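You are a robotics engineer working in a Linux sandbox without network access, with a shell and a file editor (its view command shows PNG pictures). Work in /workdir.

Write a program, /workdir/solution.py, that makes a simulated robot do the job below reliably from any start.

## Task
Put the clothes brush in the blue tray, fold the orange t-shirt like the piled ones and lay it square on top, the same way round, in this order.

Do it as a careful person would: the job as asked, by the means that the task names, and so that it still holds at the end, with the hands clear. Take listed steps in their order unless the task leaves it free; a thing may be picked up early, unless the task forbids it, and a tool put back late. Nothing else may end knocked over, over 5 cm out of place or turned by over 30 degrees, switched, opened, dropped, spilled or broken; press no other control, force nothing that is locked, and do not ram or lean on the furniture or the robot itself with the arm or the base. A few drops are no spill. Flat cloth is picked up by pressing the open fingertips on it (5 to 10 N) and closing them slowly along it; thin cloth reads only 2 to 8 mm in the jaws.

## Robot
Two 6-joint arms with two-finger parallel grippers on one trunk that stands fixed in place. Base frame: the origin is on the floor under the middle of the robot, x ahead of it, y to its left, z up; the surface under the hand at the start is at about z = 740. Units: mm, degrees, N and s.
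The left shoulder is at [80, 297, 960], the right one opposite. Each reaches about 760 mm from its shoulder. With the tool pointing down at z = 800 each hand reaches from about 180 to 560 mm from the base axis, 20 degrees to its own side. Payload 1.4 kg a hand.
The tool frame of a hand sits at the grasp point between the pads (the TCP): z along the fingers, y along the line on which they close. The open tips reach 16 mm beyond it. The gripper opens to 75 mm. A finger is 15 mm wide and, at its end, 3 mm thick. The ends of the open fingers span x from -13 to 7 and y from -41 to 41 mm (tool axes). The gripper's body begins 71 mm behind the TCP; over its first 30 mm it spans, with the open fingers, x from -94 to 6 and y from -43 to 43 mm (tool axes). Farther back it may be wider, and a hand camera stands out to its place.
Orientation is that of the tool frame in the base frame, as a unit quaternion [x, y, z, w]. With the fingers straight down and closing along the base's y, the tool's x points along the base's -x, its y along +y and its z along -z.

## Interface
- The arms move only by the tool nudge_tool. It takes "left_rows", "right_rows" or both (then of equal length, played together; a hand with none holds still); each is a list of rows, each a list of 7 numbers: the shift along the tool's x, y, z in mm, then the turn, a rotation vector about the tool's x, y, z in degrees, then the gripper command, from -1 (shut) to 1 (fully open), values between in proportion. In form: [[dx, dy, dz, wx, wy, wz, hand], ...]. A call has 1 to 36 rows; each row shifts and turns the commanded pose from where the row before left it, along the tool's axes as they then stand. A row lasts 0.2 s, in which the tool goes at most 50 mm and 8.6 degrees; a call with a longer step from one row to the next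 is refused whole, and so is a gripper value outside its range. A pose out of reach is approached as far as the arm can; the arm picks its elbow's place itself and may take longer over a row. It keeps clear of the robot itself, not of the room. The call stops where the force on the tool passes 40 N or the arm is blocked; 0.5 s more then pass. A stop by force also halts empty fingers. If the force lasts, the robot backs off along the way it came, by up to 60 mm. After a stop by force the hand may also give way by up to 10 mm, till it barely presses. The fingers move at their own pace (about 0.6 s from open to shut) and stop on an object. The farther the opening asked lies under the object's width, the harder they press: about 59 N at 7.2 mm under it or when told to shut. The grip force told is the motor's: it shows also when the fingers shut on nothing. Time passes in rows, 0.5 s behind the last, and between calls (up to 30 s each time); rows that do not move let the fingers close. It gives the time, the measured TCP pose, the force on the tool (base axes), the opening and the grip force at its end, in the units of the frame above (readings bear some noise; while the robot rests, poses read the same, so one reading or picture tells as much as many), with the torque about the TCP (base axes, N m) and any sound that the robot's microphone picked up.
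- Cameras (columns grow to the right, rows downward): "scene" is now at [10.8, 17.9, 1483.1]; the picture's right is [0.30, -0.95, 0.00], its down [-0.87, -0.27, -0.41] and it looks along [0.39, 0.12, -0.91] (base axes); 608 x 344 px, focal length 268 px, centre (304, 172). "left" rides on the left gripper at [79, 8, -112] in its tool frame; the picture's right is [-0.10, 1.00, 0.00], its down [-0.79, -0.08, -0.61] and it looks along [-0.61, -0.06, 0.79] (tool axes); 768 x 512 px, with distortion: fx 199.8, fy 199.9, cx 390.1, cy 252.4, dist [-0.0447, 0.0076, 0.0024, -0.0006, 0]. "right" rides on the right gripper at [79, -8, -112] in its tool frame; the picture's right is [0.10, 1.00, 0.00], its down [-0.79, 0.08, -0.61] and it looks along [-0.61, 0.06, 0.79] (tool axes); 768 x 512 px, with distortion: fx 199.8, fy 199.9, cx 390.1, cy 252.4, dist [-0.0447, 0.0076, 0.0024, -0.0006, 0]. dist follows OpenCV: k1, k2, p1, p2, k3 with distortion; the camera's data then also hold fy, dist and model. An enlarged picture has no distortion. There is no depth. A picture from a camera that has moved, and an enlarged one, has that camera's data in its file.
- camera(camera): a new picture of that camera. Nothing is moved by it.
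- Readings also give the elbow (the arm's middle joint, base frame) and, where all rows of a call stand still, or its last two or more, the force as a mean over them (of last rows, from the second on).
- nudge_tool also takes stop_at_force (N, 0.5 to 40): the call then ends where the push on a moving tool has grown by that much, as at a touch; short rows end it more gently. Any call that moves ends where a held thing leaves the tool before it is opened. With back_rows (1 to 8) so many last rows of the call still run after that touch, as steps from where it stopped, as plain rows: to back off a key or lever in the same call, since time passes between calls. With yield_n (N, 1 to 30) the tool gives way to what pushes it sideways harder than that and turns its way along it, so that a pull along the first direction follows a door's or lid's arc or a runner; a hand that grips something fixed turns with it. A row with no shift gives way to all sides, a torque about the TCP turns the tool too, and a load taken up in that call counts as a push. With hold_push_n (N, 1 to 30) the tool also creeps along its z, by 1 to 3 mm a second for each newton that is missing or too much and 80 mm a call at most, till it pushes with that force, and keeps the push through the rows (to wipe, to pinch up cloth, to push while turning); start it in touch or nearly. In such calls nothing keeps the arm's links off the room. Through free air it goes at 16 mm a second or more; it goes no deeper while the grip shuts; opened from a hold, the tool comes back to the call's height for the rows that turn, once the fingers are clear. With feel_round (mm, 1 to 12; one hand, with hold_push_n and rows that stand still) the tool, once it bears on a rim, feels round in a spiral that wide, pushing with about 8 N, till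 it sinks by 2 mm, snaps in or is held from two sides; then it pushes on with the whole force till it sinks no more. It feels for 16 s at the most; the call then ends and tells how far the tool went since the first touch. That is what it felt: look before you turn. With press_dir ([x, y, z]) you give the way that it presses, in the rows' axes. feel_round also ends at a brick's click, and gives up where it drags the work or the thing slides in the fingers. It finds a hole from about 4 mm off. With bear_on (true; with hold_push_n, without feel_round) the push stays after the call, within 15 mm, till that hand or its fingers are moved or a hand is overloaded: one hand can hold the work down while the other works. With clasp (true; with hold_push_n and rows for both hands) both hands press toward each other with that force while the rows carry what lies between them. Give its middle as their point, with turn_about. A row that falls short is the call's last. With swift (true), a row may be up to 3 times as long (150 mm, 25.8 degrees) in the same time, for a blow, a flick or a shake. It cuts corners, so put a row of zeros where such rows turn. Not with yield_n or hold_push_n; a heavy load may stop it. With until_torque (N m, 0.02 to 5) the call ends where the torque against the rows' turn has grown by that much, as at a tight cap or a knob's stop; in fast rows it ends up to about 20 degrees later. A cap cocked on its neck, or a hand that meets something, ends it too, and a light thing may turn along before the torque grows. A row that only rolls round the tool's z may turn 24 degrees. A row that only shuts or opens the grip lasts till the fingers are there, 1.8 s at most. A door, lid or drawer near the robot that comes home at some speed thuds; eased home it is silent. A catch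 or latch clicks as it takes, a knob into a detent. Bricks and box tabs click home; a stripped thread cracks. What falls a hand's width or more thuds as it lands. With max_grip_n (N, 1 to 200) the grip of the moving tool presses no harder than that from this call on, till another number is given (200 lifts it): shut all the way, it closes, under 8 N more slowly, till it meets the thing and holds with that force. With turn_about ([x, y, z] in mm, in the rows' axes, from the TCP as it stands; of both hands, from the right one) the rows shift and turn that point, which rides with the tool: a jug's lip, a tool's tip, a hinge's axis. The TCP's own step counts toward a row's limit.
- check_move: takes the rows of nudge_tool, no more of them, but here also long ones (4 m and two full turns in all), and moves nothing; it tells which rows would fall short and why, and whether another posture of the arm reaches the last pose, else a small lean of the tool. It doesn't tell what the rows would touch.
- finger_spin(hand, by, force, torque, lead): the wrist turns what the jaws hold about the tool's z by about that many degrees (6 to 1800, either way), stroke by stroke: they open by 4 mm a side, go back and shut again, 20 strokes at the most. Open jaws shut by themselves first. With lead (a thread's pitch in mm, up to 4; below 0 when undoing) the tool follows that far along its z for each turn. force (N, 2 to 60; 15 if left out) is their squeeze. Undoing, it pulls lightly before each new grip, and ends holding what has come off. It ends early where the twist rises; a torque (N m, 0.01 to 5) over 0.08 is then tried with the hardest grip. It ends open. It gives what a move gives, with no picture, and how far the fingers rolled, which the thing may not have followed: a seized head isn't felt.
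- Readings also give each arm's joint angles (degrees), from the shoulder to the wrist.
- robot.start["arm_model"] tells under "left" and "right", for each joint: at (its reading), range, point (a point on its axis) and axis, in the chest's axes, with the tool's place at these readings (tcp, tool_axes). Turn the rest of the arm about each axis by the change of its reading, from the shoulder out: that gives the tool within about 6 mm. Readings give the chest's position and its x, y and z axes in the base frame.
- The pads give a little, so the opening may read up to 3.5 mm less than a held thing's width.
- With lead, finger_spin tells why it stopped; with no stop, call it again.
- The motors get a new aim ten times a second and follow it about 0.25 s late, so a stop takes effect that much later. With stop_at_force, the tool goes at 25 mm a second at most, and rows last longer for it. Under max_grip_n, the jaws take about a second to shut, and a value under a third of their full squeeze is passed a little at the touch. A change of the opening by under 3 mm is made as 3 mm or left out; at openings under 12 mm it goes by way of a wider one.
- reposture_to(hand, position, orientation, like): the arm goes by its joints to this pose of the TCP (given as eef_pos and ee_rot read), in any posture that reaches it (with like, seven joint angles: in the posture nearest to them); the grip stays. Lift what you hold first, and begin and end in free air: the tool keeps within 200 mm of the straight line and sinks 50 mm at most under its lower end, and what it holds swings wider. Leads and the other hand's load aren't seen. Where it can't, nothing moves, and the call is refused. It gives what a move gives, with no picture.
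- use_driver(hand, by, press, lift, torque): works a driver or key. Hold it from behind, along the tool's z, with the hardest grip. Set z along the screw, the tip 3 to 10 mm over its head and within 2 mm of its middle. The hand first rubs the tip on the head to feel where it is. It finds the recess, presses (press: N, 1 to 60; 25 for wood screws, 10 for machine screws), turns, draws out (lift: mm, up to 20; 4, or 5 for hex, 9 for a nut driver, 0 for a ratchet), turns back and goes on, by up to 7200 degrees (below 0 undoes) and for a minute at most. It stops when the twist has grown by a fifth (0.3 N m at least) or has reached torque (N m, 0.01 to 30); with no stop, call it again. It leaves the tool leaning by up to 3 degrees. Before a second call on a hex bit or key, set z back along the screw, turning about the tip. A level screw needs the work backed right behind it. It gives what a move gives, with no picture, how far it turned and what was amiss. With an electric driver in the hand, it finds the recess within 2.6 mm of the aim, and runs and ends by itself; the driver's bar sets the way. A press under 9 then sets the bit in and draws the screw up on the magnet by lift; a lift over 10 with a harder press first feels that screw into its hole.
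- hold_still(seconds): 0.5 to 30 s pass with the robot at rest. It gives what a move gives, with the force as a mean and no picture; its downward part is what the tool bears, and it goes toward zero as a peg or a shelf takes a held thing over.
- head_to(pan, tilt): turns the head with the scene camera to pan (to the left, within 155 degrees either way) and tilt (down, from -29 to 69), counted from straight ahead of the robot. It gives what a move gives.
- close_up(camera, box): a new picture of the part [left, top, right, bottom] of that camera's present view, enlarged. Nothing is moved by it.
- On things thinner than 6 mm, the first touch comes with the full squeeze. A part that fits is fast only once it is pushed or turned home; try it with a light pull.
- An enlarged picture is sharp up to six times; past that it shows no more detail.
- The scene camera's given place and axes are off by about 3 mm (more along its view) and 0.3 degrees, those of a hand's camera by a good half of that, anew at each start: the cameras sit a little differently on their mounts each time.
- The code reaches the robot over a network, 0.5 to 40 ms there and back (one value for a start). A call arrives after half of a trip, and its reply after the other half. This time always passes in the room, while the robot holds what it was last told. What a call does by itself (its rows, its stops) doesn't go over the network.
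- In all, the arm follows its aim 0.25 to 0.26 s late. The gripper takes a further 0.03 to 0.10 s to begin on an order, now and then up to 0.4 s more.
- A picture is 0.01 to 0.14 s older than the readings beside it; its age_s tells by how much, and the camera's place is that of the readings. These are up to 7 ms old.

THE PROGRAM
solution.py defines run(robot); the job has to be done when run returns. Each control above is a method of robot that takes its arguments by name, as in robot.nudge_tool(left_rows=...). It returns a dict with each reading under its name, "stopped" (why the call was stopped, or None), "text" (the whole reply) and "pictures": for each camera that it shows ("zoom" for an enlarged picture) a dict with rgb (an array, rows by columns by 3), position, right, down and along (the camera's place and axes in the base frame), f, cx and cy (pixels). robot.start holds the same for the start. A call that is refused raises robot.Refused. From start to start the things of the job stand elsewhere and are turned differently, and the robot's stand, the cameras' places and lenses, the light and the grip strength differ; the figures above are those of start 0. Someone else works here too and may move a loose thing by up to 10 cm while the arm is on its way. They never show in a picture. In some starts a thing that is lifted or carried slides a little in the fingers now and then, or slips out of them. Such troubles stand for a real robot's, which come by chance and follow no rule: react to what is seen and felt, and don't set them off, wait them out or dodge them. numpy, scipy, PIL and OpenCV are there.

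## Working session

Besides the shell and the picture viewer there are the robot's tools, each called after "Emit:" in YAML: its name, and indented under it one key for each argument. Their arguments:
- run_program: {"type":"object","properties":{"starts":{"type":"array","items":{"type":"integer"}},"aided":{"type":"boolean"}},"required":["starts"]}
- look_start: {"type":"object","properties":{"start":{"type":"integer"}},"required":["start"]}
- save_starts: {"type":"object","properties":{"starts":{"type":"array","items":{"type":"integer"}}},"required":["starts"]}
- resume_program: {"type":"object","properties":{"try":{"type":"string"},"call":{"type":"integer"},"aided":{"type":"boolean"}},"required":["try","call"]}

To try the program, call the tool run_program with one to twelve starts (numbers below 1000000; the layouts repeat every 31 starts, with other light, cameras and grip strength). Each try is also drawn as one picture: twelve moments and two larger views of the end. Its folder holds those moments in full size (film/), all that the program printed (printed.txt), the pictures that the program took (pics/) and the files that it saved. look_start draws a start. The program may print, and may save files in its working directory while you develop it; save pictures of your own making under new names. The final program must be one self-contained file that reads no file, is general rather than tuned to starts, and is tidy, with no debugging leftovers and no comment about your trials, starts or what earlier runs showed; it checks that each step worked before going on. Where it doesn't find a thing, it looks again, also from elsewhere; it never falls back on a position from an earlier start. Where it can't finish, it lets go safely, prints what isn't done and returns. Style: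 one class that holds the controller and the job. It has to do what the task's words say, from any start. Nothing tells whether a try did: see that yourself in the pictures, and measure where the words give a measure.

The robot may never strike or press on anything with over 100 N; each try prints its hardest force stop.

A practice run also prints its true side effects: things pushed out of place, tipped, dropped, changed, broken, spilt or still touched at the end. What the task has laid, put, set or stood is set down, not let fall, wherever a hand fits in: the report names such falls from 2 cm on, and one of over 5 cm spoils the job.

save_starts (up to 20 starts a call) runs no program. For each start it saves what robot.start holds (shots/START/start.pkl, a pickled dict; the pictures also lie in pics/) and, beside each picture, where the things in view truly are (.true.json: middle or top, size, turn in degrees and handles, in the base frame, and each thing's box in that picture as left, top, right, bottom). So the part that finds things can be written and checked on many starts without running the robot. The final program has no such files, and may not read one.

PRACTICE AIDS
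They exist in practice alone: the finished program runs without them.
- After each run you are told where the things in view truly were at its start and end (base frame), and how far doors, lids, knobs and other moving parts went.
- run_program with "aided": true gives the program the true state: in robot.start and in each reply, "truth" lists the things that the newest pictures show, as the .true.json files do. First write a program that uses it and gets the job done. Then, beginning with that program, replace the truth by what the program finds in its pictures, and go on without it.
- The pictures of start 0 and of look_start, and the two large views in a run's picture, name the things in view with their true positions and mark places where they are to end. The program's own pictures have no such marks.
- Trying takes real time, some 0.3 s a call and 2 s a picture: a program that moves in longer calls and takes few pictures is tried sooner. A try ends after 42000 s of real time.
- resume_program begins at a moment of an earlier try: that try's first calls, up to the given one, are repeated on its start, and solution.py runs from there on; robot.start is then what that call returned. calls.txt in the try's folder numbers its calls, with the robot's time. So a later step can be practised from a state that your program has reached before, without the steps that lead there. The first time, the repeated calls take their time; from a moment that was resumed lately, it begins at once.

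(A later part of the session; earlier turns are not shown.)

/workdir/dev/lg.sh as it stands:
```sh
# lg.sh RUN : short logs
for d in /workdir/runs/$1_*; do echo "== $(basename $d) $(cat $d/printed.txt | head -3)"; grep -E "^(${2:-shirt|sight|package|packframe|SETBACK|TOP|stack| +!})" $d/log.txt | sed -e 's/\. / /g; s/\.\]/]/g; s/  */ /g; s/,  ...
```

```bash
cd /workdir/dev; cat fin.py; cat hk.py; cat harness.py; cat full.py
```

```text
# fin.py RUN... : the last enlarged picture of each try, mapped in the true frame of the pile
from dry import *
import vis,glob,sys,re,os
ims=[]; k=-1
for a in sys.argv[1:]:
  if a[0]=='-': k=int(a); continue
  for d in sorted(glob.glob(f'/workdir/runs/{a}*')):
    n=int(re.search(r'start(\d+)',d)[1]); P=layout(n)[0]['pile']
    p=vis.loadpic(sorted(glob.glob(f'{d}/pics/*zoom.png'))[k]); V,U=np.meshgrid(np.arange(150,-150,-1.),np.arange(165,-160,-1.))
    px=vis.project(p,np.concatenate([placed(P,np.stack([U,V],-1)),U[...,None]*0+792],-1)).astype(np.float32)-.5
    im=cv2.remap(p['rgb'],px[...,0],px[...,1],cv2.INTER_LINEAR); w=np.percentile(im.reshape(-1,3),93,axis=0); im=np.clip(im*(215/w),0,255).astype(np.uint8)
    cv2.rectangle(im,(150-107,165-122),(150+107,165+122),(0,255,0))
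    for sv in(-1,1):
        for su in(-1,1):
            c=(150+sv*132,165+su*147); cv2.line(im,c,(c[0]-sv*30,c[1]),(0,0,255)); cv2.line(im,c,(c[0],c[1]-su*30),(0,0,255))
    cv2.putText(im,f'{os.path.basename(d).replace("_start",":")} L{n%31}',(90,12),0,0.42,(0,0,0),1); ims.append(im)
cols=min(len(ims),6); ims+=[ims[0]*0]*(-len(ims)%cols)
vis.save('/workdir/dev/t.png',np.vstack([np.hstack(ims[i:i+cols]) for i in range(0,len(ims),cols)]))
# hk.py RUN : package after the half fold and after the twist
import vis,glob,sys,re,os,pickle
from dry import *
ims=[]
for d in sorted(sum((glob.glob(f'/workdir/runs/{a}*') for a in sys.argv[1:]),[])):
    if not os.path.exists(d+'/mark_turned.pkl'): continue
    col=[]
    for name in ('half','turned'):
        m=pickle.load(open(f'{d}/mark_{name}.pkl','rb')); c=D.__new__(D); c.outline=m['outline']; c.measure_package(bearing(m['shirt'])); F=c.shirt
        calls=[l.split()[-1] for l in open(d+'/calls.txt')][:m['n']]
        k=sum(c=='close_up' for c in calls); p=vis.loadpic(sorted(glob.glob(f'{d}/pics/*zoom.png'))[k-1])
        V,U=np.meshgrid(np.arange(130,-130,-1.),np.arange(145,-140,-1.))
        px=vis.project(p,np.concatenate([placed(F,np.stack([U,V],-1)),U[...,None]*0+748],-1)).astype(np.float32)-.5
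        im=cv2.remap(p['rgb'],px[...,0],px[...,1],cv2.INTER_CUBIC); w=np.percentile(im.reshape(-1,3),93,axis=0); im=np.clip(im*(245/w),0,255).astype(np.uint8)
        for v in(-107,107): cv2.line(im,(130+v,0),(130+v,999),(0,255,0))
        col.append(im)
    im=np.vstack(col); cv2.putText(im,d[-3:],(5,14),0,.5,(0,0,0),1); ims.append(im)
cols=min(len(ims),7); ims+=[ims[0]*0]*(-len(ims)%cols)
vis.save('/workdir/dev/t.png',np.vstack([np.hstack(ims[i:i+cols]) for i in range(0,len(ims),cols)]))
import os,sys,time,pickle,builtins,re,traceback,glob
import job,vis
from job import *
def log(*a):
    with open('log.txt','a') as f: builtins.print(*a,file=f)
def startno(): return int(re.search(r'start(\d+)',os.getcwd())[1])
KEEP=('aim','joints','astray','gap','shirt','outline','front','things','cuffs','rest','arms','models')
class Rob:
    """counts and logs the calls"""
    def __init__(s,r,n=0): s.r=r; s.start=r.start; s.Refused=r.Refused; s.n=n; s.c=None; s.t0=time.time()
    def __getattr__(s,name):
        f=getattr(s.r,name)
        def g(**k):
            s.n+=1; r=f(**k)
            if name in('nudge_tool','reposture_to'):
                fr=[x.name for x in traceback.extract_stack()[:-1] if x.name not in('play','g','attempt','<lambda>')]
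                o=f"{s.n} [{r['clock']:.1f}/{time.time()-s.t0:.0f}] {fr[-1]} {'REPOSTURE ' if name[0]=='r' else ''}{r['stopped'] or ''}"
                for h in HANDS:
                    if h+'_rows' in k or k.get('hand')==h:
                        p,R=s.c.pose(h,np.radians(np.array(r[h+'_joint angles'])[JOINTS]))
                        o+=f" | {h[0]} {np.round(p).astype(int)} z{np.round(R[:,2],2)} F{np.round(r[h+'_contact_force']).astype(int)} w{r[h+'_grip_width']}"
                log(o)
                for l in r['text'].split('\n'):
                    kk=l.split(':')[0]
                    if not any(x in kk for x in ('clock','_eef','_ee_rot','_force','_torque','_grip','_joint','_elbow','joints allow','chest','head pan','_mean','truth','stops so far')): log('      !',l)
            return r
        return g
class Dev(ShirtFolder):
    def __init__(s,robot,resume=None):
        """resume: (try, name of a saved mark)"""
        saved=pickle.load(open(f'/workdir/runs/{resume[0]}/mark_{resume[1]}.pkl','rb')) if resume else None
        R=Rob(robot,saved['n'] if saved else 0)
        if saved: R.start=saved['start']
        ShirtFolder.__init__(s,R); R.c=s; s.k=0; s.nudge=None
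        if saved:
            for k in KEEP:
                if k in saved: setattr(s,k,saved[k])
            s.state=saved['state']; s.view=saved['view']; s.scene=saved['scene']
    def mark(s,name):
        strip=lambda d:{k:v for k,v in d.items() if k not in('pictures','truth')}
        d={k:getattr(s,k) for k in KEEP if hasattr(s,k)}; d.update(n=s.robot.n,start=strip(s.robot.start),state=strip(s.state),view=s.view,scene=s.scene)
        pickle.dump(d,open(f'mark_{name}.pkl','wb')); log('MARK',name,s.robot.n)
    def photograph(s,view=VIEWS[0],*a):
        p=ShirtFolder.photograph(s,view,*a); s.last=p
        fr=[x.name for x in traceback.extract_stack()[:-1] if x.name not in('search','attempt','<lambda>','photograph','follow_shirt')]
        s.k+=1; tag=fr[-1]
        if tag in('moved',): vis.save(f'c{s.k:02d}_{fr[-2]}.png',p['rgb'])
        elif tag in('collar_drag',): vis.save(f'x{s.k:02d}_{tag}.png',p['rgb'])
        elif tag=='inspect_pile': s.draw_pile(p,'print')
        else: vis.save(f'x{s.k:02d}_{tag}.png',vis.topdown(p,170,800,-560,560,z=745,s=1.0))
        return p
    def attempt(s,action,*a):
        try: action(*a)
        except Setback as e: log('SETBACK',action.__name__,e); s.let_go()
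    def find_things(s,p,names):
        f=ShirtFolder.find_things(s,p,names)
        log('things',f and {k:(s.things[k][:2,2].round().tolist(),float(round(bearing(s.things[k]),1)),np.round(box_of(f[k])[1:]).tolist()) for k in f}); return f
    def follow_shirt(s,motion=np.eye(3)):
        ShirtFolder.follow_shirt(s,motion); us=[15,70,130,190,250,310,370,420,455]
        log('shirt',s.shirt[:2,2].round(),round(bearing(s.shirt),1),'L',[int(s.edge(1,u-2,u+2)) for u in us],'R',[int(s.edge(-1,u-2,u+2)) for u in us])
    def search(s,name,finder):
        f=ShirtFolder.search(s,name,finder)
        if name=='t-shirt' and area(f)<75000:
            b=box_of(f); log('package',b[0][:2,2].round(),round(bearing(b[0]),1),np.round(b[1:]),'fill',round(area(f)/b[1]/b[2],3))
        return f
    def collar_drag(s,e):
        r=ShirtFolder.collar_drag(s,e); log('collar drag expected',round(e),'used',round(r)); return r
    def inspect_pile(s,z):
        o,f=ShirtFolder.inspect_pile(s,z); l=local(s.things['pile'],o); h=np.array(FOLDED_SIZE)/2
        log('stack print',f is not None and (local(s.things['pile'],f[:2,2]).round().tolist(),float(round(bearing(f)-bearing(s.things['pile']),1))),'far,left',(l.max(0)-h).round(),'near,right',(-l.min(0)-h).round()); return o,f
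    def measure_package(s,e):
        ShirtFolder.measure_package(s,e); log('packframe',s.shirt[:2,2].round(),round(bearing(s.shirt),1),np.ptp(local(s.shirt,s.outline),axis=0).round())
    def measure_shirt(s):
        ShirtFolder.measure_shirt(s); log('flat',s.shirt[:2,2].round(),round(bearing(s.shirt),1))
    def sight_error(s,hand,spot,**k):
        orig=s.from_above; got=[]
        s.from_above=lambda *a:(got.append(orig(*a)),got[-1])[1]
        r=ShirtFolder.sight_error(s,hand,spot,**k); del s.from_above
        im=np.clip(got[0].transpose(1,2,0)*200,0,255).astype(np.uint8)[::-1,::-1]; im=cv2.resize(im,None,fx=2,fy=2); w=im.shape[0]//2
        for o,col in ((0*r,(0,0,255)),(r,(0,255,0))):
            K=w-2*(s.outline+o-np.round(spot)); cv2.polylines(im,[K[:,::-1].astype(np.int32)],True,col,1)
        cv2.circle(im,(w,w),3,(255,255,0)); vis.save(f'h{s.k:02d}_{hand}.png',im); log('sight',hand,np.round(spot),r.round()); return r
    def fit_arm(s,h,S):
        a,sh=ShirtFolder.fit_arm(s,h,S); log('cal',h,round(sh,2),[len(x[2]) for x in S],np.degrees(a['offset']).round(1).tolist(),(a['tcp']-s.models[h]['tcp']).round().tolist()); pickle.dump((S,s.outline),open(f'sight_{h}.pkl','wb')); return a,sh
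    def fold_shirt(s): s.mark('flat'); ShirtFolder.fold_shirt(s)
    def fold_in_half(s): s.mark('strip'); ShirtFolder.fold_in_half(s)
    def turn_round(s): s.mark('half'); ShirtFolder.turn_round(s); s.mark('turned')
    def pile_picture(s,name='pile',park=True):
        park and s.park(); c=s.things['pile'][:2,2]
        px=s.project(s.scene,[[c[0]+x,c[1]+y,TABLE+30] for x in(-170,190) for y in(-180,180)]); size=s.scene['rgb'].shape[1::-1]
        p=s.robot.close_up(camera='scene',box=np.r_[np.clip(px.min(0),0,size),np.clip(px.max(0),0,size)].tolist())['pictures']['zoom']
        s.draw_pile(p,name)
    def draw_pile(s,p,name):
        c=s.things['pile'][:2,2]; x0,x1,y0,y1=int(c[0])-160,int(c[0])+170,int(c[1])-160,int(c[1])+160
        im=vis.topdown(p,x0,x1,y0,y1,z=795,s=1.5,grid=False).copy()
        K=placed(s.things['pile'],np.array([[1,1],[1,-1],[-1,-1],[-1,1]])/2*FOLDED_SIZE)
        cv2.polylines(im,[np.c_[(y1-K[:,1])*1.5,(x1-K[:,0])*1.5].astype(np.int32)],True,(0,255,0),1)
        s.k+=1; vis.save(f'x{s.k:02d}_{name}.png',im)
    def top_view(s):
        c=s.things['pile'][:2,2]
        q=s.reach({'right':(np.array([c[0]+40,c[1],930.]),facing(0,-15))}); s.play(s.transit(q),75.)
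        p=s.robot.camera(camera='right')['pictures']['right']
        x0,x1,y0,y1=int(c[0])-160,int(c[0])+170,int(c[1])-160,int(c[1])+160
        v=s.from_above(p,783,(x0,x1),(y0,y1)); m=cv2.morphologyEx(orange(*v).astype(np.uint8),cv2.MORPH_OPEN,np.ones((3,3),np.uint8))
        cs=[k for k in cv2.findContours(m,cv2.RETR_EXTERNAL,cv2.CHAIN_APPROX_NONE)[0] if cv2.contourArea(k)>300]
        X,Y=np.meshgrid(np.arange(x0,x1,2/3),np.arange(y0,y1,2/3),indexing='ij'); px=s.project(p,np.stack([X,Y,X*0+783],-1)).astype(np.float32)-0.5
        im=np.ascontiguousarray(cv2.remap(p['rgb'],px[...,0],px[...,1],cv2.INTER_CUBIC)[::-1,::-1])
        if cs:
            o=np.vstack(cs)[:,0,::-1]+np.array([x0,y0],float); f=s.things['pile']; l=local(f,o); f=f@frame((l.min(0)+l.max(0))/2,0)
            b=box_of(o,0); log('TOP size',np.ptp(l,axis=0).round(),'box',np.round(b[1:]),'angle',round(bearing(b[0])-bearing(f),1),'cam',np.round(p['position']-[*c,0]))
            K=placed(f,np.array([[1,1],[1,-1],[-1,-1],[-1,1]])/2*FOLDED_SIZE)
            cv2.polylines(im,[np.c_[(y1-K[:,1])*1.5,(x1-K[:,0])*1.5].astype(np.int32)],True,(0,255,0),1)
        s.k+=1; vis.save(f'x{s.k:02d}_top.png',im); s.park()
    def peek(s,name):
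        s.snap(name,((150,750),(-620,200)) if name!='hang' else ((150,750),(-300,400)))
    def film(s,cuts):
        '''splits the 17-step lay and takes side pictures'''
        play=s.play
        def shot():
            s.k+=1; p=s.robot.camera(camera='left')['pictures']['left']; P=s.things['pile']
            U,Z=np.meshgrid(np.arange(240,-130,-1.),np.arange(1060,740,-1.))
            px=s.project(p,np.concatenate([placed(P,np.stack([U,U*0+85],-1)),Z[...,None]],-1)).astype(np.float32)-.5
            im=cv2.remap(p['rgb'],px[...,0],px[...,1],cv2.INTER_LINEAR); cv2.rectangle(im,(240-122,1060-781),(240+122,319),(0,255,0))
            vis.save(f'x{s.k:02d}_side.png',im); s.snap('back',((200,700),(P[1,2]-230,P[1,2]+170)))
        def p(steps,gaps=None):
            if len(steps)==17 and gaps is None and traceback.extract_stack()[-2].name=='lay_on_pile':
                for a,b in zip([0]+cuts,cuts+[17]): play(steps[a:b]); b<17 and shot()
            else: play(steps,gaps)
        s.play=p
    def bye(s):
        s.park(); s.robot.head_to(pan=80,tilt=-20)
    def snap(s,name,box=((150,800),(-560,400))):
        px=s.project(s.scene,[[x,y,TABLE] for x in box[0] for y in box[1]]); size=s.scene['rgb'].shape[1::-1]
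        p=s.robot.close_up(camera='scene',box=np.r_[np.clip(px.min(0),0,size),np.clip(px.max(0),0,size)].tolist())['pictures']['zoom']
        s.k+=1; vis.save(f'x{s.k:02d}_{name}.png',p['rgb'])
    def see(s): s.outline=s.search('t-shirt',s.find_shirt)
def variant(first): return int(os.path.basename(os.getcwd())[:3])-first
import sys; sys.path.insert(0,'/workdir/dev')
from harness import *
def run(robot):
    c=Dev(robot); c.run(); c.pile_picture(park=True)
```

```bash
cd /workdir/dev; cp t.png t_hk.png; python fin.py 053; bash lg.sh 053 'SETBACK|stack|packframe| +!' | cut -c1-200 | tail -80
```

```text
== 053_start713 
packframe [491 71] -0.9 [244 215]
packframe [376 53] -176.7 [251 213]
stack print ([-31.0,10.0],0.4) far,left [-8 3] near,right [ 4 -11]
stack print ([-37.0,-5.0],2.5) far,left [-14 7] near,right [17 6]
== 053_start714 
packframe [485 81] -2.6 [244 209]
packframe [376 48] 173.7 [243 208]
stack print ([-31.0,9.0],0.3) far,left [-9 3] near,right [ 3 -12]
 ! stopped in row 6 (left hand): the held thing left the tool; the commanded pose is now the measured one
 ! left hand out of reach,approached as far as the arm can: row 1 (row 1: the arm can't take that pose from this posture; short by
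stack print ([-25.0,11.0],-7.1) far,left [-9 16] near,right [ 12 -14]
== 053_start716 
packframe [480 67] 1.5 [239 202]
packframe [370 63] 179.0 [237 206]
stack print ([-30.0,11.0],-0.2) far,left [-10 4] near,right [ 2 -14]
 ! stopped in row 7 (left hand): the arm was blocked (arm near the robot's body); the commanded pose is now the measured one
SETBACK lay_on_pile stopped in row 7 (left hand): the arm was blocked (arm near the robot's body); the commanded pose is now the m
stack print ([-20.0,8.0],-3.8) far,left [-9 18] near,right [ 11 -16]
== 053_start717 
packframe [515 79] 0.2 [237 220]
packframe [424 68] 177.2 [246 222]
packframe [409 65] 176.5 [247 221]
stack print ([-30.0,10.0],1.1) far,left [-8 3] near,right [ 9 -10]
 ! stopped in row 6 (right hand): the held thing left the tool; the commanded pose is now the measured one
stack print ([-15.0,-2.0],-3.2) far,left [-4 11] near,right [12 10]
== 053_start718 
packframe [520 76] 5.5 [238 216]
packframe [426 86] -178.5 [245 217]
packframe [390 69] -178.7 [245 216]
stack print ([-30.0,11.0],-0.3) far,left [-9 2] near,right [ 8 -11]
 ! stopped in row 6 (right hand): the held thing left the tool; the commanded pose is now the measured one
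stack print ([-16.0,-12.0],0.8) far,left [0 9] near,right [10 3]
== 053_start722 
packframe [487 70] 1.1 [234 210]
packframe [381 58] 177.1 [245 212]
stack print ([-32.0,10.0],0.1) far,left [-9 6] near,right [ 3 -13]
stack print ([-6.0,-4.0],-2.3) far,left [ 6 11] near,right [5 1]
== 053_start725 
packframe [525 64] 1.4 [251 217]
packframe [437 82] -167.0 [256 216]
packframe [378 61] -162.0 [252 220]
packframe [398 111] 175.9 [252 219]
packframe [384 105] 176.4 [251 218]
stack print ([-31.0,11.0],-0.2) far,left [-7 3] near,right [ 10 -10]
stack print ([-23.0,-11.0],-1.1) far,left [2 6] near,right [13 2]
== 053_start727 
packframe [504 81] -1.3 [238 211]
packframe [409 96] 175.8 [249 212]
packframe [398 91] 176.0 [250 213]
stack print ([-31.0,10.0],0.6) far,left [-9 1] near,right [ 9 -10]
stack print ([-29.0,-5.0],9.6) far,left [-18 11] near,right [14 -8]
== 053_start731 
packframe [506 71] -1.7 [251 207]
packframe [390 43] -174.6 [247 210]
stack print ([-32.0,13.0],-0.2) far,left [-9 6] near,right [ 6 -13]
stack print ([-23.0,-14.0],-1.4) far,left [-4 12] near,right [9 1]
== 053_start736 
packframe [519 76] -0.6 [238 213]
packframe [416 54] 180.0 [243 215]
packframe [396 47] 180.0 [243 215]
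stack print ([-30.0,13.0],-0.1) far,left [-9 4] near,right [ 8 -12]
stack print ([-16.0,-4.0],-4.7) far,left [3 7] near,right [12 4]
== 053_start739 
 ! right hand out of reach,approached as far as the arm can: row 27 (row 27: the arm would meet the robot's body; short by 8.0 mm 
packframe [491 76] -4.0 [245 211]
packframe [380 65] -176.3 [249 213]
stack print ([-33.0,11.0],-0.4) far,left [-10 2] near,right [ 4 -11]
stack print ([-21.0,0.0],-1.6) far,left [-2 12] near,right [6 2]
== 053_start742 
packframe [495 67] 0.1 [245 216]
packframe [388 48] 178.3 [249 218]
stack print ([-30.0,11.0],-0.0) far,left [-8 2] near,right [ 5 -12]
stack print ([-13.0,-6.0],-5.6) far,left [4 6] near,right [8 6]
```

View /workdir/dev/t.png

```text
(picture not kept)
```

```bash
cd /workdir/dev; sed -n 1,420p job.py
```

```text
"""Puts the clothes brush in the tray, folds the t-shirt and lays it on the pile.

The shirt lies face down. Its sides are folded in and its hem is laid on its collar. The package is then
turned round on the table, picked up by its fold and laid on the pile, which turns it face up.
Lengths are in mm and angles in degrees, save the joints' angles. Places on the shirt are (u, v):
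u runs from the middle of the hem to the collar, v to the left of that line.
"""
import re
from itertools import takewhile

import cv2
import numpy as np
from scipy.spatial import cKDTree
from scipy.spatial.transform import Rotation

HANDS = ("left", "right")
UP = np.array([0.0, 0.0, 1.0])
TABLE = 740.0
PILE_TOP = TABLE + 41
BRUSH_SIZE, TRAY_SIZE, FOLDED_SIZE = (124, 40), (185, 95), (244, 215)
# How far from the shirt's middle its left (1) and right (-1) side are turned over, at the hem and at the sleeve.
HEM_LINE, SLEEVE_LINE = {1: 95, -1: 97}, {1: 119, -1: 121}
MAP_X, MAP_Y = (150, 880), (-680, 700)
HIDDEN = 190  # the chest hides the table up to this x
VIEWS = ((0, 60), (-20, 55), (20, 55), (0, 48))
# From over these places each hand looks at the flat shirt, to learn how far it is from where it is read.
LOOKOUTS = {"left": ((310, 400, 900), (540, 380, 900), (560, 40, 900), (420, -250, 980), (300, 40, 900)),
            "right": ((330, -330, 900), (520, -330, 1000), (520, -60, 900), (400, 100, 900), (300, -100, 900))}

TIP = np.array([-3.0, 0.0, 16.0])
JOINTS = [0, 1, 3, 4, 5, 6]
STIFFNESS = np.array([80.0, 80.0, 80.0, 20.0, 20.0, 20.0])
# How wrong an arm's model may be: the joints' zeros, their gains (degrees a radian) and the TCP at the start.
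DOUBTS = np.array([1.0, 1.0, 1.0, 3.0, 3.0, 3.0] + [0.3, 0.9, 0.3, 0.3, 0.2, 0.2] + [4.0] * 3)
# Balls that wrap an arm at the joint angles UPRIGHT: link, then x, y, z from the shoulder, then radius.
UPRIGHT = np.radians([0, 0, 90, 90, 90, 0])
BALLS = np.array([[1, 20, 0, 0, 58], [1, 20, 0, 120, 42], [1, 15, 0, 241, 57], [2, 44, 36, 315, 52],
                  [2, 44, -36, 315, 52], [2, 116, 0, 328, 40], [2, 166, 0, 328, 38], [2, 214, 0, 332, 42],
                  [3, 265, 0, 317, 52], [3, 326, 0, 255, 43], [4, 270, 0, 255, 35], [5, 267, 0, 225, 33],
                  [5, 130, 0, 202, 10], [5, 170, 0, 200, 3], [5, 225, 0, 84, 18], [5, 219, 38, 140, 4],
                  [5, 219, -38, 140, 4], [5, 308, 32, 140, 7], [5, 308, -32, 140, 7]], float)
# The corners of a gripper's body and camera, in its tool frame.
CORNERS = np.array([[6, 43, -71], [6, -43, -71], [-94, 43, -71], [-94, -43, -71],
                    [104, 20, -100], [104, -20, -100], [75, 20, -88], [75, -20, -88]], float)


def unit(v):
    return np.asarray(v, float) / np.linalg.norm(v)


def at_height(p, z):
    return np.array([p[0], p[1], z], float)


def heading(d):
    return np.degrees(np.arctan2(d[1], d[0]))


def toward(degrees):
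    return np.array([np.cos(np.radians(degrees)), np.sin(np.radians(degrees))])


def wrapped(degrees, period=360):
    return (degrees + period / 2) % period - period / 2


def turn(axis, degrees):
    return Rotation.from_rotvec(unit(axis) * np.radians(degrees)).as_matrix()


def lean(direction, degrees):
    """The rotation that swings downward fingers out in this level direction."""
    return turn([direction[1], -direction[0], 0.0], degrees)


def facing(yaw, tilt=0.0):
    """Fingers down, closing across the heading yaw, and swung out along it by tilt."""
    return lean(toward(yaw), tilt) @ turn(UP, yaw) @ np.diag([-1.0, 1.0, -1.0])


def rotvec(matrix):
    return Rotation.from_matrix(matrix).as_rotvec()


def swing(a, b):
    """The angle between two orientations."""
    return np.degrees(np.linalg.norm(rotvec(a.T @ b)))


def blend(a, b, share):
    return a @ Rotation.from_rotvec(rotvec(a.T @ b) * share).as_matrix()


def frame(origin, degrees):
    """A frame on the table, as a 3 x 3 matrix."""
    return np.array([[*toward(degrees), 0], [*toward(degrees + 90), 0], [*origin, 1]]).T


def placed(f, points):
    return np.asarray(points, float) @ f[:2, :2].T + f[:2, 2]


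def local(f, points):
    return (np.asarray(points, float) - f[:2, 2]) @ f[:2, :2]


def bearing(f):
    return heading(f[:2, 0])


def spaced(course, shares):
    """The points at these shares of the length of a course, whose points begin with x, y and z."""
    course = np.array(course, float)
    way = np.r_[0, np.cumsum(np.linalg.norm(np.diff(course[:, :3], axis=0), axis=1))]
    return [[np.interp(s * way[-1], way, column) for column in course.T] for s in shares]


def drape(hang, friction=0.4):
    """The way that lays hanging cloth of this length down flat, as pairs of the share of the way and the height.

    What still hangs forms a catenary, kept taut by the friction of what already lies.
    """
    lying = np.linspace(1, hang - 15, 30)
    pull, free = friction * lying, hang - lying
    return zip((lying + pull * np.arcsinh(free / pull)) / hang, np.hypot(free, pull) - pull)


def orange(red, green, blue):
    return (green < 0.62 * red) & (blue < 0.46 * red) & (red > 0.15)


def brown(red, green, blue):
    return (green > 0.6 * red) & (green < 0.86 * red) & (blue < 0.72 * red) & (red > 0.12) & (red < 0.7)


def bluish(red, green, blue):
    return (blue > 1.45 * red) & (blue > 1.2 * green) & (blue > 0.1)


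def whitish(*colours):
    return (np.min(colours, 0) > 0.35) & (np.min(colours, 0) > 0.7 * np.max(colours, 0))


def outlines(mask, least):
    """The outlines of the patches in a view from above, as points on the table."""
    mask = cv2.morphologyEx(mask.astype(np.uint8), cv2.MORPH_OPEN, np.ones((5, 5), np.uint8))
    found = cv2.findContours(mask, cv2.RETR_EXTERNAL, cv2.CHAIN_APPROX_NONE)[0]
    return [c[:, 0, ::-1] + np.array([MAP_X[0], MAP_Y[0]], float) for c in found if cv2.contourArea(c) > least]


def filled(outline):
    mask = np.zeros((MAP_X[1] - MAP_X[0], MAP_Y[1] - MAP_Y[0]), np.uint8)
    return cv2.fillPoly(mask, [np.round(outline - [MAP_X[0], MAP_Y[0]])[:, ::-1].astype(np.int32)], 1)


def area(outline):
    return cv2.contourArea(outline.astype(np.float32))


def box_of(outline, along=None):
    """The tightest rectangle: its frame, length and width. It runs nearest to along, or else the long way."""
    centre, size, angle = cv2.minAreaRect(outline.astype(np.float32))
    if along is None:
        along = wrapped(angle + 90 * (size[0] < size[1]), 180)
    f = frame(centre, along + wrapped(angle - along, 90))
    return (f, *np.ptp(local(f, outline), axis=0))


def outermost(outline, direction, inset):
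    """The point farthest in this direction that lies at least inset inside the outline."""
    inside = np.argwhere(cv2.distanceTransform(filled(outline), cv2.DIST_L2, 5) >= inset) + [MAP_X[0], MAP_Y[0]]
    return inside[np.argmax(inside @ direction)].astype(float)


def normals(outline):
    along = np.roll(outline, -6, 0) - np.roll(outline, 6, 0)
    return np.c_[-along[:, 1], along[:, 0]] / (np.linalg.norm(along, axis=1)[:, None] + 1e-9)


def register(old, new, motion):
    """Refines the rigid motion that takes the unchanged stretches of the old outline onto the new one."""
    tree, old_normals, new_normals = cKDTree(new), normals(old), normals(new)
    for limit in np.r_[np.linspace(40, 4, 20), [4] * 5]:
        points = placed(motion, old)
        distance, nearest = tree.query(points)
        alike = np.sum(old_normals @ motion[:2, :2].T * new_normals[nearest], 1) > 0.9
        use = (distance < limit) & alike & (points[:, 0] > 195)
        if use.sum() < 30:
            break
        centre, normal = points[use].mean(0), new_normals[nearest[use]]
        arm = points[use] - centre
        slope = np.c_[normal, (arm[:, 0] * normal[:, 1] - arm[:, 1] * normal[:, 0]) / 200]
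        gap = np.sum((new[nearest[use]] - points[use]) * normal, 1)
        step = np.linalg.solve(slope.T @ slope + 2 * np.eye(3), slope.T @ gap)
        motion = frame(centre + step[:2], np.degrees(step[2] / 200)) @ frame(-centre, 0) @ motion
    return motion


class Halt(Exception):
    """The job cannot be finished."""


class Setback(Exception):
    """One attempt at a step has failed."""


class ShirtFolder:
    def __init__(self, robot):
        self.robot, self.state = robot, robot.start
        self.models = {h: self.read_arm(robot.start["arm_model"][h], robot.start["chest position"]) for h in HANDS}
        self.arms = dict(self.models)  # the models are the arms as they are read; these become the true ones
        self.aim, self.joints, self.astray, self.gap = {}, {}, set(), dict.fromkeys(HANDS, 75.0)
        self.view = self.scene = self.shirt = self.outline = self.cuffs = self.front = None
        self.things = {}
        for hand in HANDS:
            self.read_pose(hand)
        self.rest = {h: self.solve({h: (np.array([310.0, side * 560.0, 945.0]), facing(side * 35, 10))}, self.joints)[h]
                     for h, side in zip(HANDS, (1, -1))}

    # ------------------------------------------------------------------ kinematics

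    def read_arm(self, model, chest):
        axes = np.array([unit(model["axis"][j]) for j in JOINTS])
        limits = np.radians(np.array(model["range"])[JOINTS] + [4.0, -4.0])
        limits[2, 0] = np.radians(34.0)
        arm = dict(zero=np.radians(np.array(model["at"])[JOINTS]), offset=0.0, gain=1.0, limits=limits, axes=axes,
                   cross=np.array([np.cross(np.eye(3), a) for a in axes]),
                   points=np.array(model["point"])[JOINTS] + chest, tcp=np.array(model["tcp"]) + chest,
                   tool=Rotation.from_matrix(np.array(model["tool_axes"]).T).as_matrix())
        rot, shift = (a[0, BALLS[:, 0].astype(int)] for a in self.links(arm, UPRIGHT))
        arm["balls"] = np.einsum("bji,bj->bi", rot, BALLS[:, 1:4] + at_height(arm["points"][0], chest[2]) - shift)
        return arm

    def amended(self, hand, errors):
        """The arm whose model has these errors, listed as in DOUBTS."""
        model = self.models[hand]
        arm = dict(model, offset=np.radians(errors[:6]), gain=1 + np.radians(errors[6:12]))
        shift = model["tcp"] + errors[12:] - self.tool(arm, model["zero"])[0][0]
        return dict(arm, points=model["points"] + shift, tcp=model["tcp"] + shift)

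    def shoulder(self, hand):
        return self.arms[hand]["points"][0, :2]

    @staticmethod
    def links(arm, q):
        """How each link is turned and shifted against the arm's model, for a batch of joint sets."""
        angles = (np.atleast_2d(q) - arm["zero"]) * arm["gain"] + arm["offset"]
        rots, shifts = [np.tile(np.eye(3), (len(angles), 1, 1))], [np.zeros((len(angles), 3))]
        for k, point, angle in zip(arm["cross"], arm["points"], angles.T[..., None, None]):
            rots.append(rots[-1] @ (np.eye(3) + np.sin(angle) * k + (1 - np.cos(angle)) * (k @ k)))
            shifts.append(shifts[-1] + (rots[-2] - rots[-1]) @ point)
        return np.stack(rots[1:], 1), np.stack(shifts[1:], 1)

    def tool(self, arm, q):
        """TCP and tool axes, for a batch of joint sets."""
        rot, shift = self.links(arm, q)
        return rot[:, 5] @ arm["tcp"] + shift[:, 5], rot[:, 5] @ arm["tool"]

    def balls(self, hand, q):
        """The centres of the balls that wrap the arm, for a batch of joint sets."""
        rot, shift = (a[:, BALLS[:, 0].astype(int)] for a in self.links(self.models[hand], q))
        return np.einsum("nbij,bj->nbi", rot, self.models[hand]["balls"]) + shift

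    def pose(self, hand, q):
        """Fingertip place and tool axes at these joints."""
        (tcp,), (rot,) = self.tool(self.arms[hand], q)
        return tcp + rot @ TIP, rot

    def misreading(self, hand, arm, q):
        """The rotation and shift that take the hand from where it is read at these joints to where this arm has it."""
        (tcp,), (rot,) = self.tool(arm, q)
        (read_tcp,), (read_rot,) = self.tool(self.models[hand], q)
        return rot @ read_rot.T, tcp - rot @ read_rot.T @ read_tcp

    def pressing(self, hand, q, force):
        """The joint aim that makes the soft arm press straight down with this force."""
        arm = self.arms[hand]
        rot, shift = self.links(arm, q)
        tcp = rot[:, 5] @ arm["tcp"] + shift[:, 5]
        lever = tcp[:, None] - np.einsum("nlij,lj->nli", rot, arm["points"]) - shift
        rise = np.cross(np.einsum("nlij,lj->nli", rot, arm["axes"]), lever)[..., 2]
        return q - (force * rise / 1000 / STIFFNESS).reshape(np.shape(q))

    def pressed(self, joints, force):
        return {h: self.pressing(h, q, force) for h, q in joints.items()}

    @staticmethod
    def room(shapes):
        """How far the balls are from the other arm's, and from the robot's body."""
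        radii = BALLS[:, 4]
        apart = np.linalg.norm(shapes["left"][:, :, None] - shapes["right"][:, None], axis=-1) - radii[:, None] - radii
        gaps = [apart.reshape(len(apart), -1) - 16]
        for centres in shapes.values():
            x, y, z = np.broadcast_to(centres, (len(apart),) + centres.shape[1:])[:, 8:].transpose(2, 0, 1)
            ahead, above = x - 164, z - 861
            chest = np.hypot(np.maximum(ahead, 0), np.maximum(above, 0)) + np.minimum(np.maximum(ahead, above), 0)
            shoulder = np.sqrt((x - 64) ** 2 + (np.abs(y) - 299) ** 2 + np.maximum(z - 1017, 0) ** 2) - 60
            gaps += [chest - radii[8:] - 12, shoulder - radii[8:] - 14]
        return np.concatenate(gaps, 1)

    def ground(self, points):
        """The height of the table under these points, with the pile and the tray on it."""
        height = np.full(points.shape[:-1], TABLE)
        for name, size in (("pile", FOLDED_SIZE), ("tray", TRAY_SIZE)):
            if name in self.things:
                beyond = (np.abs(local(self.things[name], points[..., :2])) - np.array(size) / 2).max(-1)
                height = np.maximum(height, PILE_TOP - np.maximum(beyond - 15, 0))
        return height

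    def solve(self, goals, start, force=0.0, level=False, margin=0.0):
        """Joints that bring each hand's fingertips to its goal, with the tool turned as near to the wish as can be.

        With level, both fingertips stay at one height; with force, the arm also keeps clear while it presses.
        """
        hands = list(goals)
        before = q = np.concatenate([start[h] for h in hands])
        low, high = np.concatenate([self.arms[h]["limits"] for h in hands]).T
        idle = {h: self.balls(h, start[h]) for h in HANDS}

        def misfit(batch):
            shapes, pressed = dict(idle), dict(idle)
            terms = [0.3 * (batch - before), 300 * (batch - np.clip(batch, low, high))]
            for i, hand in enumerate(hands):
                joints = batch[:, 6 * i:6 * i + 6]
                (tcp, rot), shapes[hand] = self.tool(self.arms[hand], joints), self.balls(hand, joints)
                corners = tcp[:, None] + CORNERS @ rot.transpose(0, 2, 1)
                terms += [tcp + rot @ TIP - goals[hand][0], 6.0 * rotvec(rot @ goals[hand][1].T),
                          np.minimum(corners[..., 2] - TABLE - 1.3 * (self.ground(corners) - TABLE) - 10, 0)]
                if level:
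                    terms.append(100.0 * rot[:, 2:, 1])
                if force:
                    pressed[hand] = self.balls(hand, self.pressing(hand, joints, force))
            terms += [np.minimum(self.room(s) - margin, 0) for s in ((shapes, pressed) if force else (shapes,))]
            return np.concatenate(terms, 1)

        probe, damping = np.vstack([np.zeros(len(q)), 1e-5 * np.eye(len(q))]), 1.0
        terms = misfit(q + probe)
        for count in range(60):
            slope = (terms[1:] - terms[0]) / 1e-5
            step = -np.linalg.solve(slope @ slope.T + damping * np.eye(len(q)), slope @ terms[0])
            step *= min(1.0, 0.3 / max(np.abs(step).max(), 1e-9))
            trial = misfit(q + step + probe)
            slack = 40.0 if damping <= 1.0 and count < 25 else 0.0
            if trial[0] @ trial[0] < terms[0] @ terms[0] + slack:
                q, terms, damping = q + step, trial, max(damping / 4, 1.0)
            else:
                damping *= 8
            if np.abs(step).max() < 1e-3:
                break
        return {h: q[6 * i:6 * i + 6] for i, h in enumerate(hands)}

    def reach(self, goals, **limits):
        """Joints for these goals, sought for each arm alone from a posture in the middle of its ranges."""
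        alone = {}
        for hand, goal in goals.items():
            arm = self.arms[hand]
            pan = heading(goal[0] - arm["points"][0]) - heading(arm["points"][3] - arm["points"][0])
            seed = np.r_[arm["zero"][0] + np.radians(pan) * arm["axes"][0, 2], np.radians([45, 85, 40, 90, 0])]
            alone.update(self.solve({hand: goal}, {**self.rest, hand: seed}, **limits))
        return self.solve(goals, alone, **limits) if len(goals) > 1 else alone

    def plan(self, waypoints, start=None, **limits):
        """Joint sets along a list of goals."""
        now, steps = {**self.joints, **(start or {})}, []
        for goals in waypoints:
            steps.append(self.solve(goals, now, **limits))
            now.update(steps[-1])
        return steps

    def transit(self, target, clear=TABLE + 120):
        """Joint sets that lead to the target by a way that keeps the fingers high."""
        shares, ways = np.linspace(0, 1, 41), {}
        for hand, q in target.items():
            tcp, rot = self.tool(self.arms[hand], self.joints[hand] + shares[:, None] * (q - self.joints[hand]))
            tips = tcp + rot @ TIP
            straight = tips[0] + shares[:, None] * (tips[-1] - tips[0])
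            tips[:, :2] = np.where(straight[:, :1] > tips[:, :1], straight[:, :2], tips[:, :2])
            cones = [tips[i, 2] + np.linalg.norm(tips[:, :2] - tips[i, :2], axis=1) for i in (0, -1)]
            tips[:, 2] = np.maximum(straight[:, 2], np.minimum(clear, np.minimum(*cones)))
            ways[hand] = (tips, rot)
        effort = np.max([np.maximum(np.linalg.norm(np.diff(t, axis=0), axis=1) / 42,
                                    np.linalg.norm(rotvec(r[:-1].transpose(0, 2, 1) @ r[1:]), axis=1) / 0.125)
                         for t, r in ways.values()], axis=0)
        picks = np.nonzero(np.diff(np.floor(np.r_[0, np.cumsum(effort)])))[0] + 1
        waypoints = [{h: (t[i], r[i]) for h, (t, r) in ways.items()} for i in picks if i < 40]
        return self.plan(waypoints, margin=8.0) + [target]

    def tilt_for(self, hand, spot, least=0.0):
        """How far the fingers must swing out for the arm to reach this spot on the table."""
        return float(np.clip((np.linalg.norm(spot - self.shoulder(hand)) - 440) / 5.2, least, 42))

    # ------------------------------------------------------------------ motion

    def read_joints(self, hand):
        return np.radians(np.array(self.state[hand + "_joint angles"])[JOINTS])

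    def read_pose(self, hand):
        self.aim[hand] = (np.array(self.state[hand + "_eef_pos"], float),
                          Rotation.from_quat(self.state[hand + "_ee_rot"]).as_matrix())
        self.joints[hand] = self.read_joints(hand)

    def read_tip(self, hand):
        return self.pose(hand, self.read_joints(hand))[0]

    def shortfall(self):
        """By how much each soft arm now rests off its aim."""
        return {h: np.clip(self.pose(h, self.joints[h])[0] - self.read_tip(h), -15, 15) for h in HANDS}

    def rows_for(self, steps, gaps):
        """The rows of nudge_tool for these joint sets and openings, and what is commanded after each row."""
        aim, rows, ends = dict(self.aim), {h: [] for h in steps[0]}, []
        for step, gap in zip(steps, gaps):
            goal = {h: [a[0] for a in self.tool(self.models[h], q)] for h, q in step.items()}
            parts = max(max(np.linalg.norm(p - aim[h][0]) / 49, np.linalg.norm(rotvec(aim[h][1].T @ r)) / 0.148)
                        for h, (p, r) in goal.items())
            for remaining in range(int(parts) + 1, 0, -1):
                for hand, (p, r) in goal.items():
                    p0, r0 = aim[hand]
                    p1, r1 = aim[hand] = (p0 + (p - p0) / remaining, blend(r0, r, 1 / remaining))
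                    grip = (self.gap[hand] if gap is None else gap) / 37.5 - 1
```

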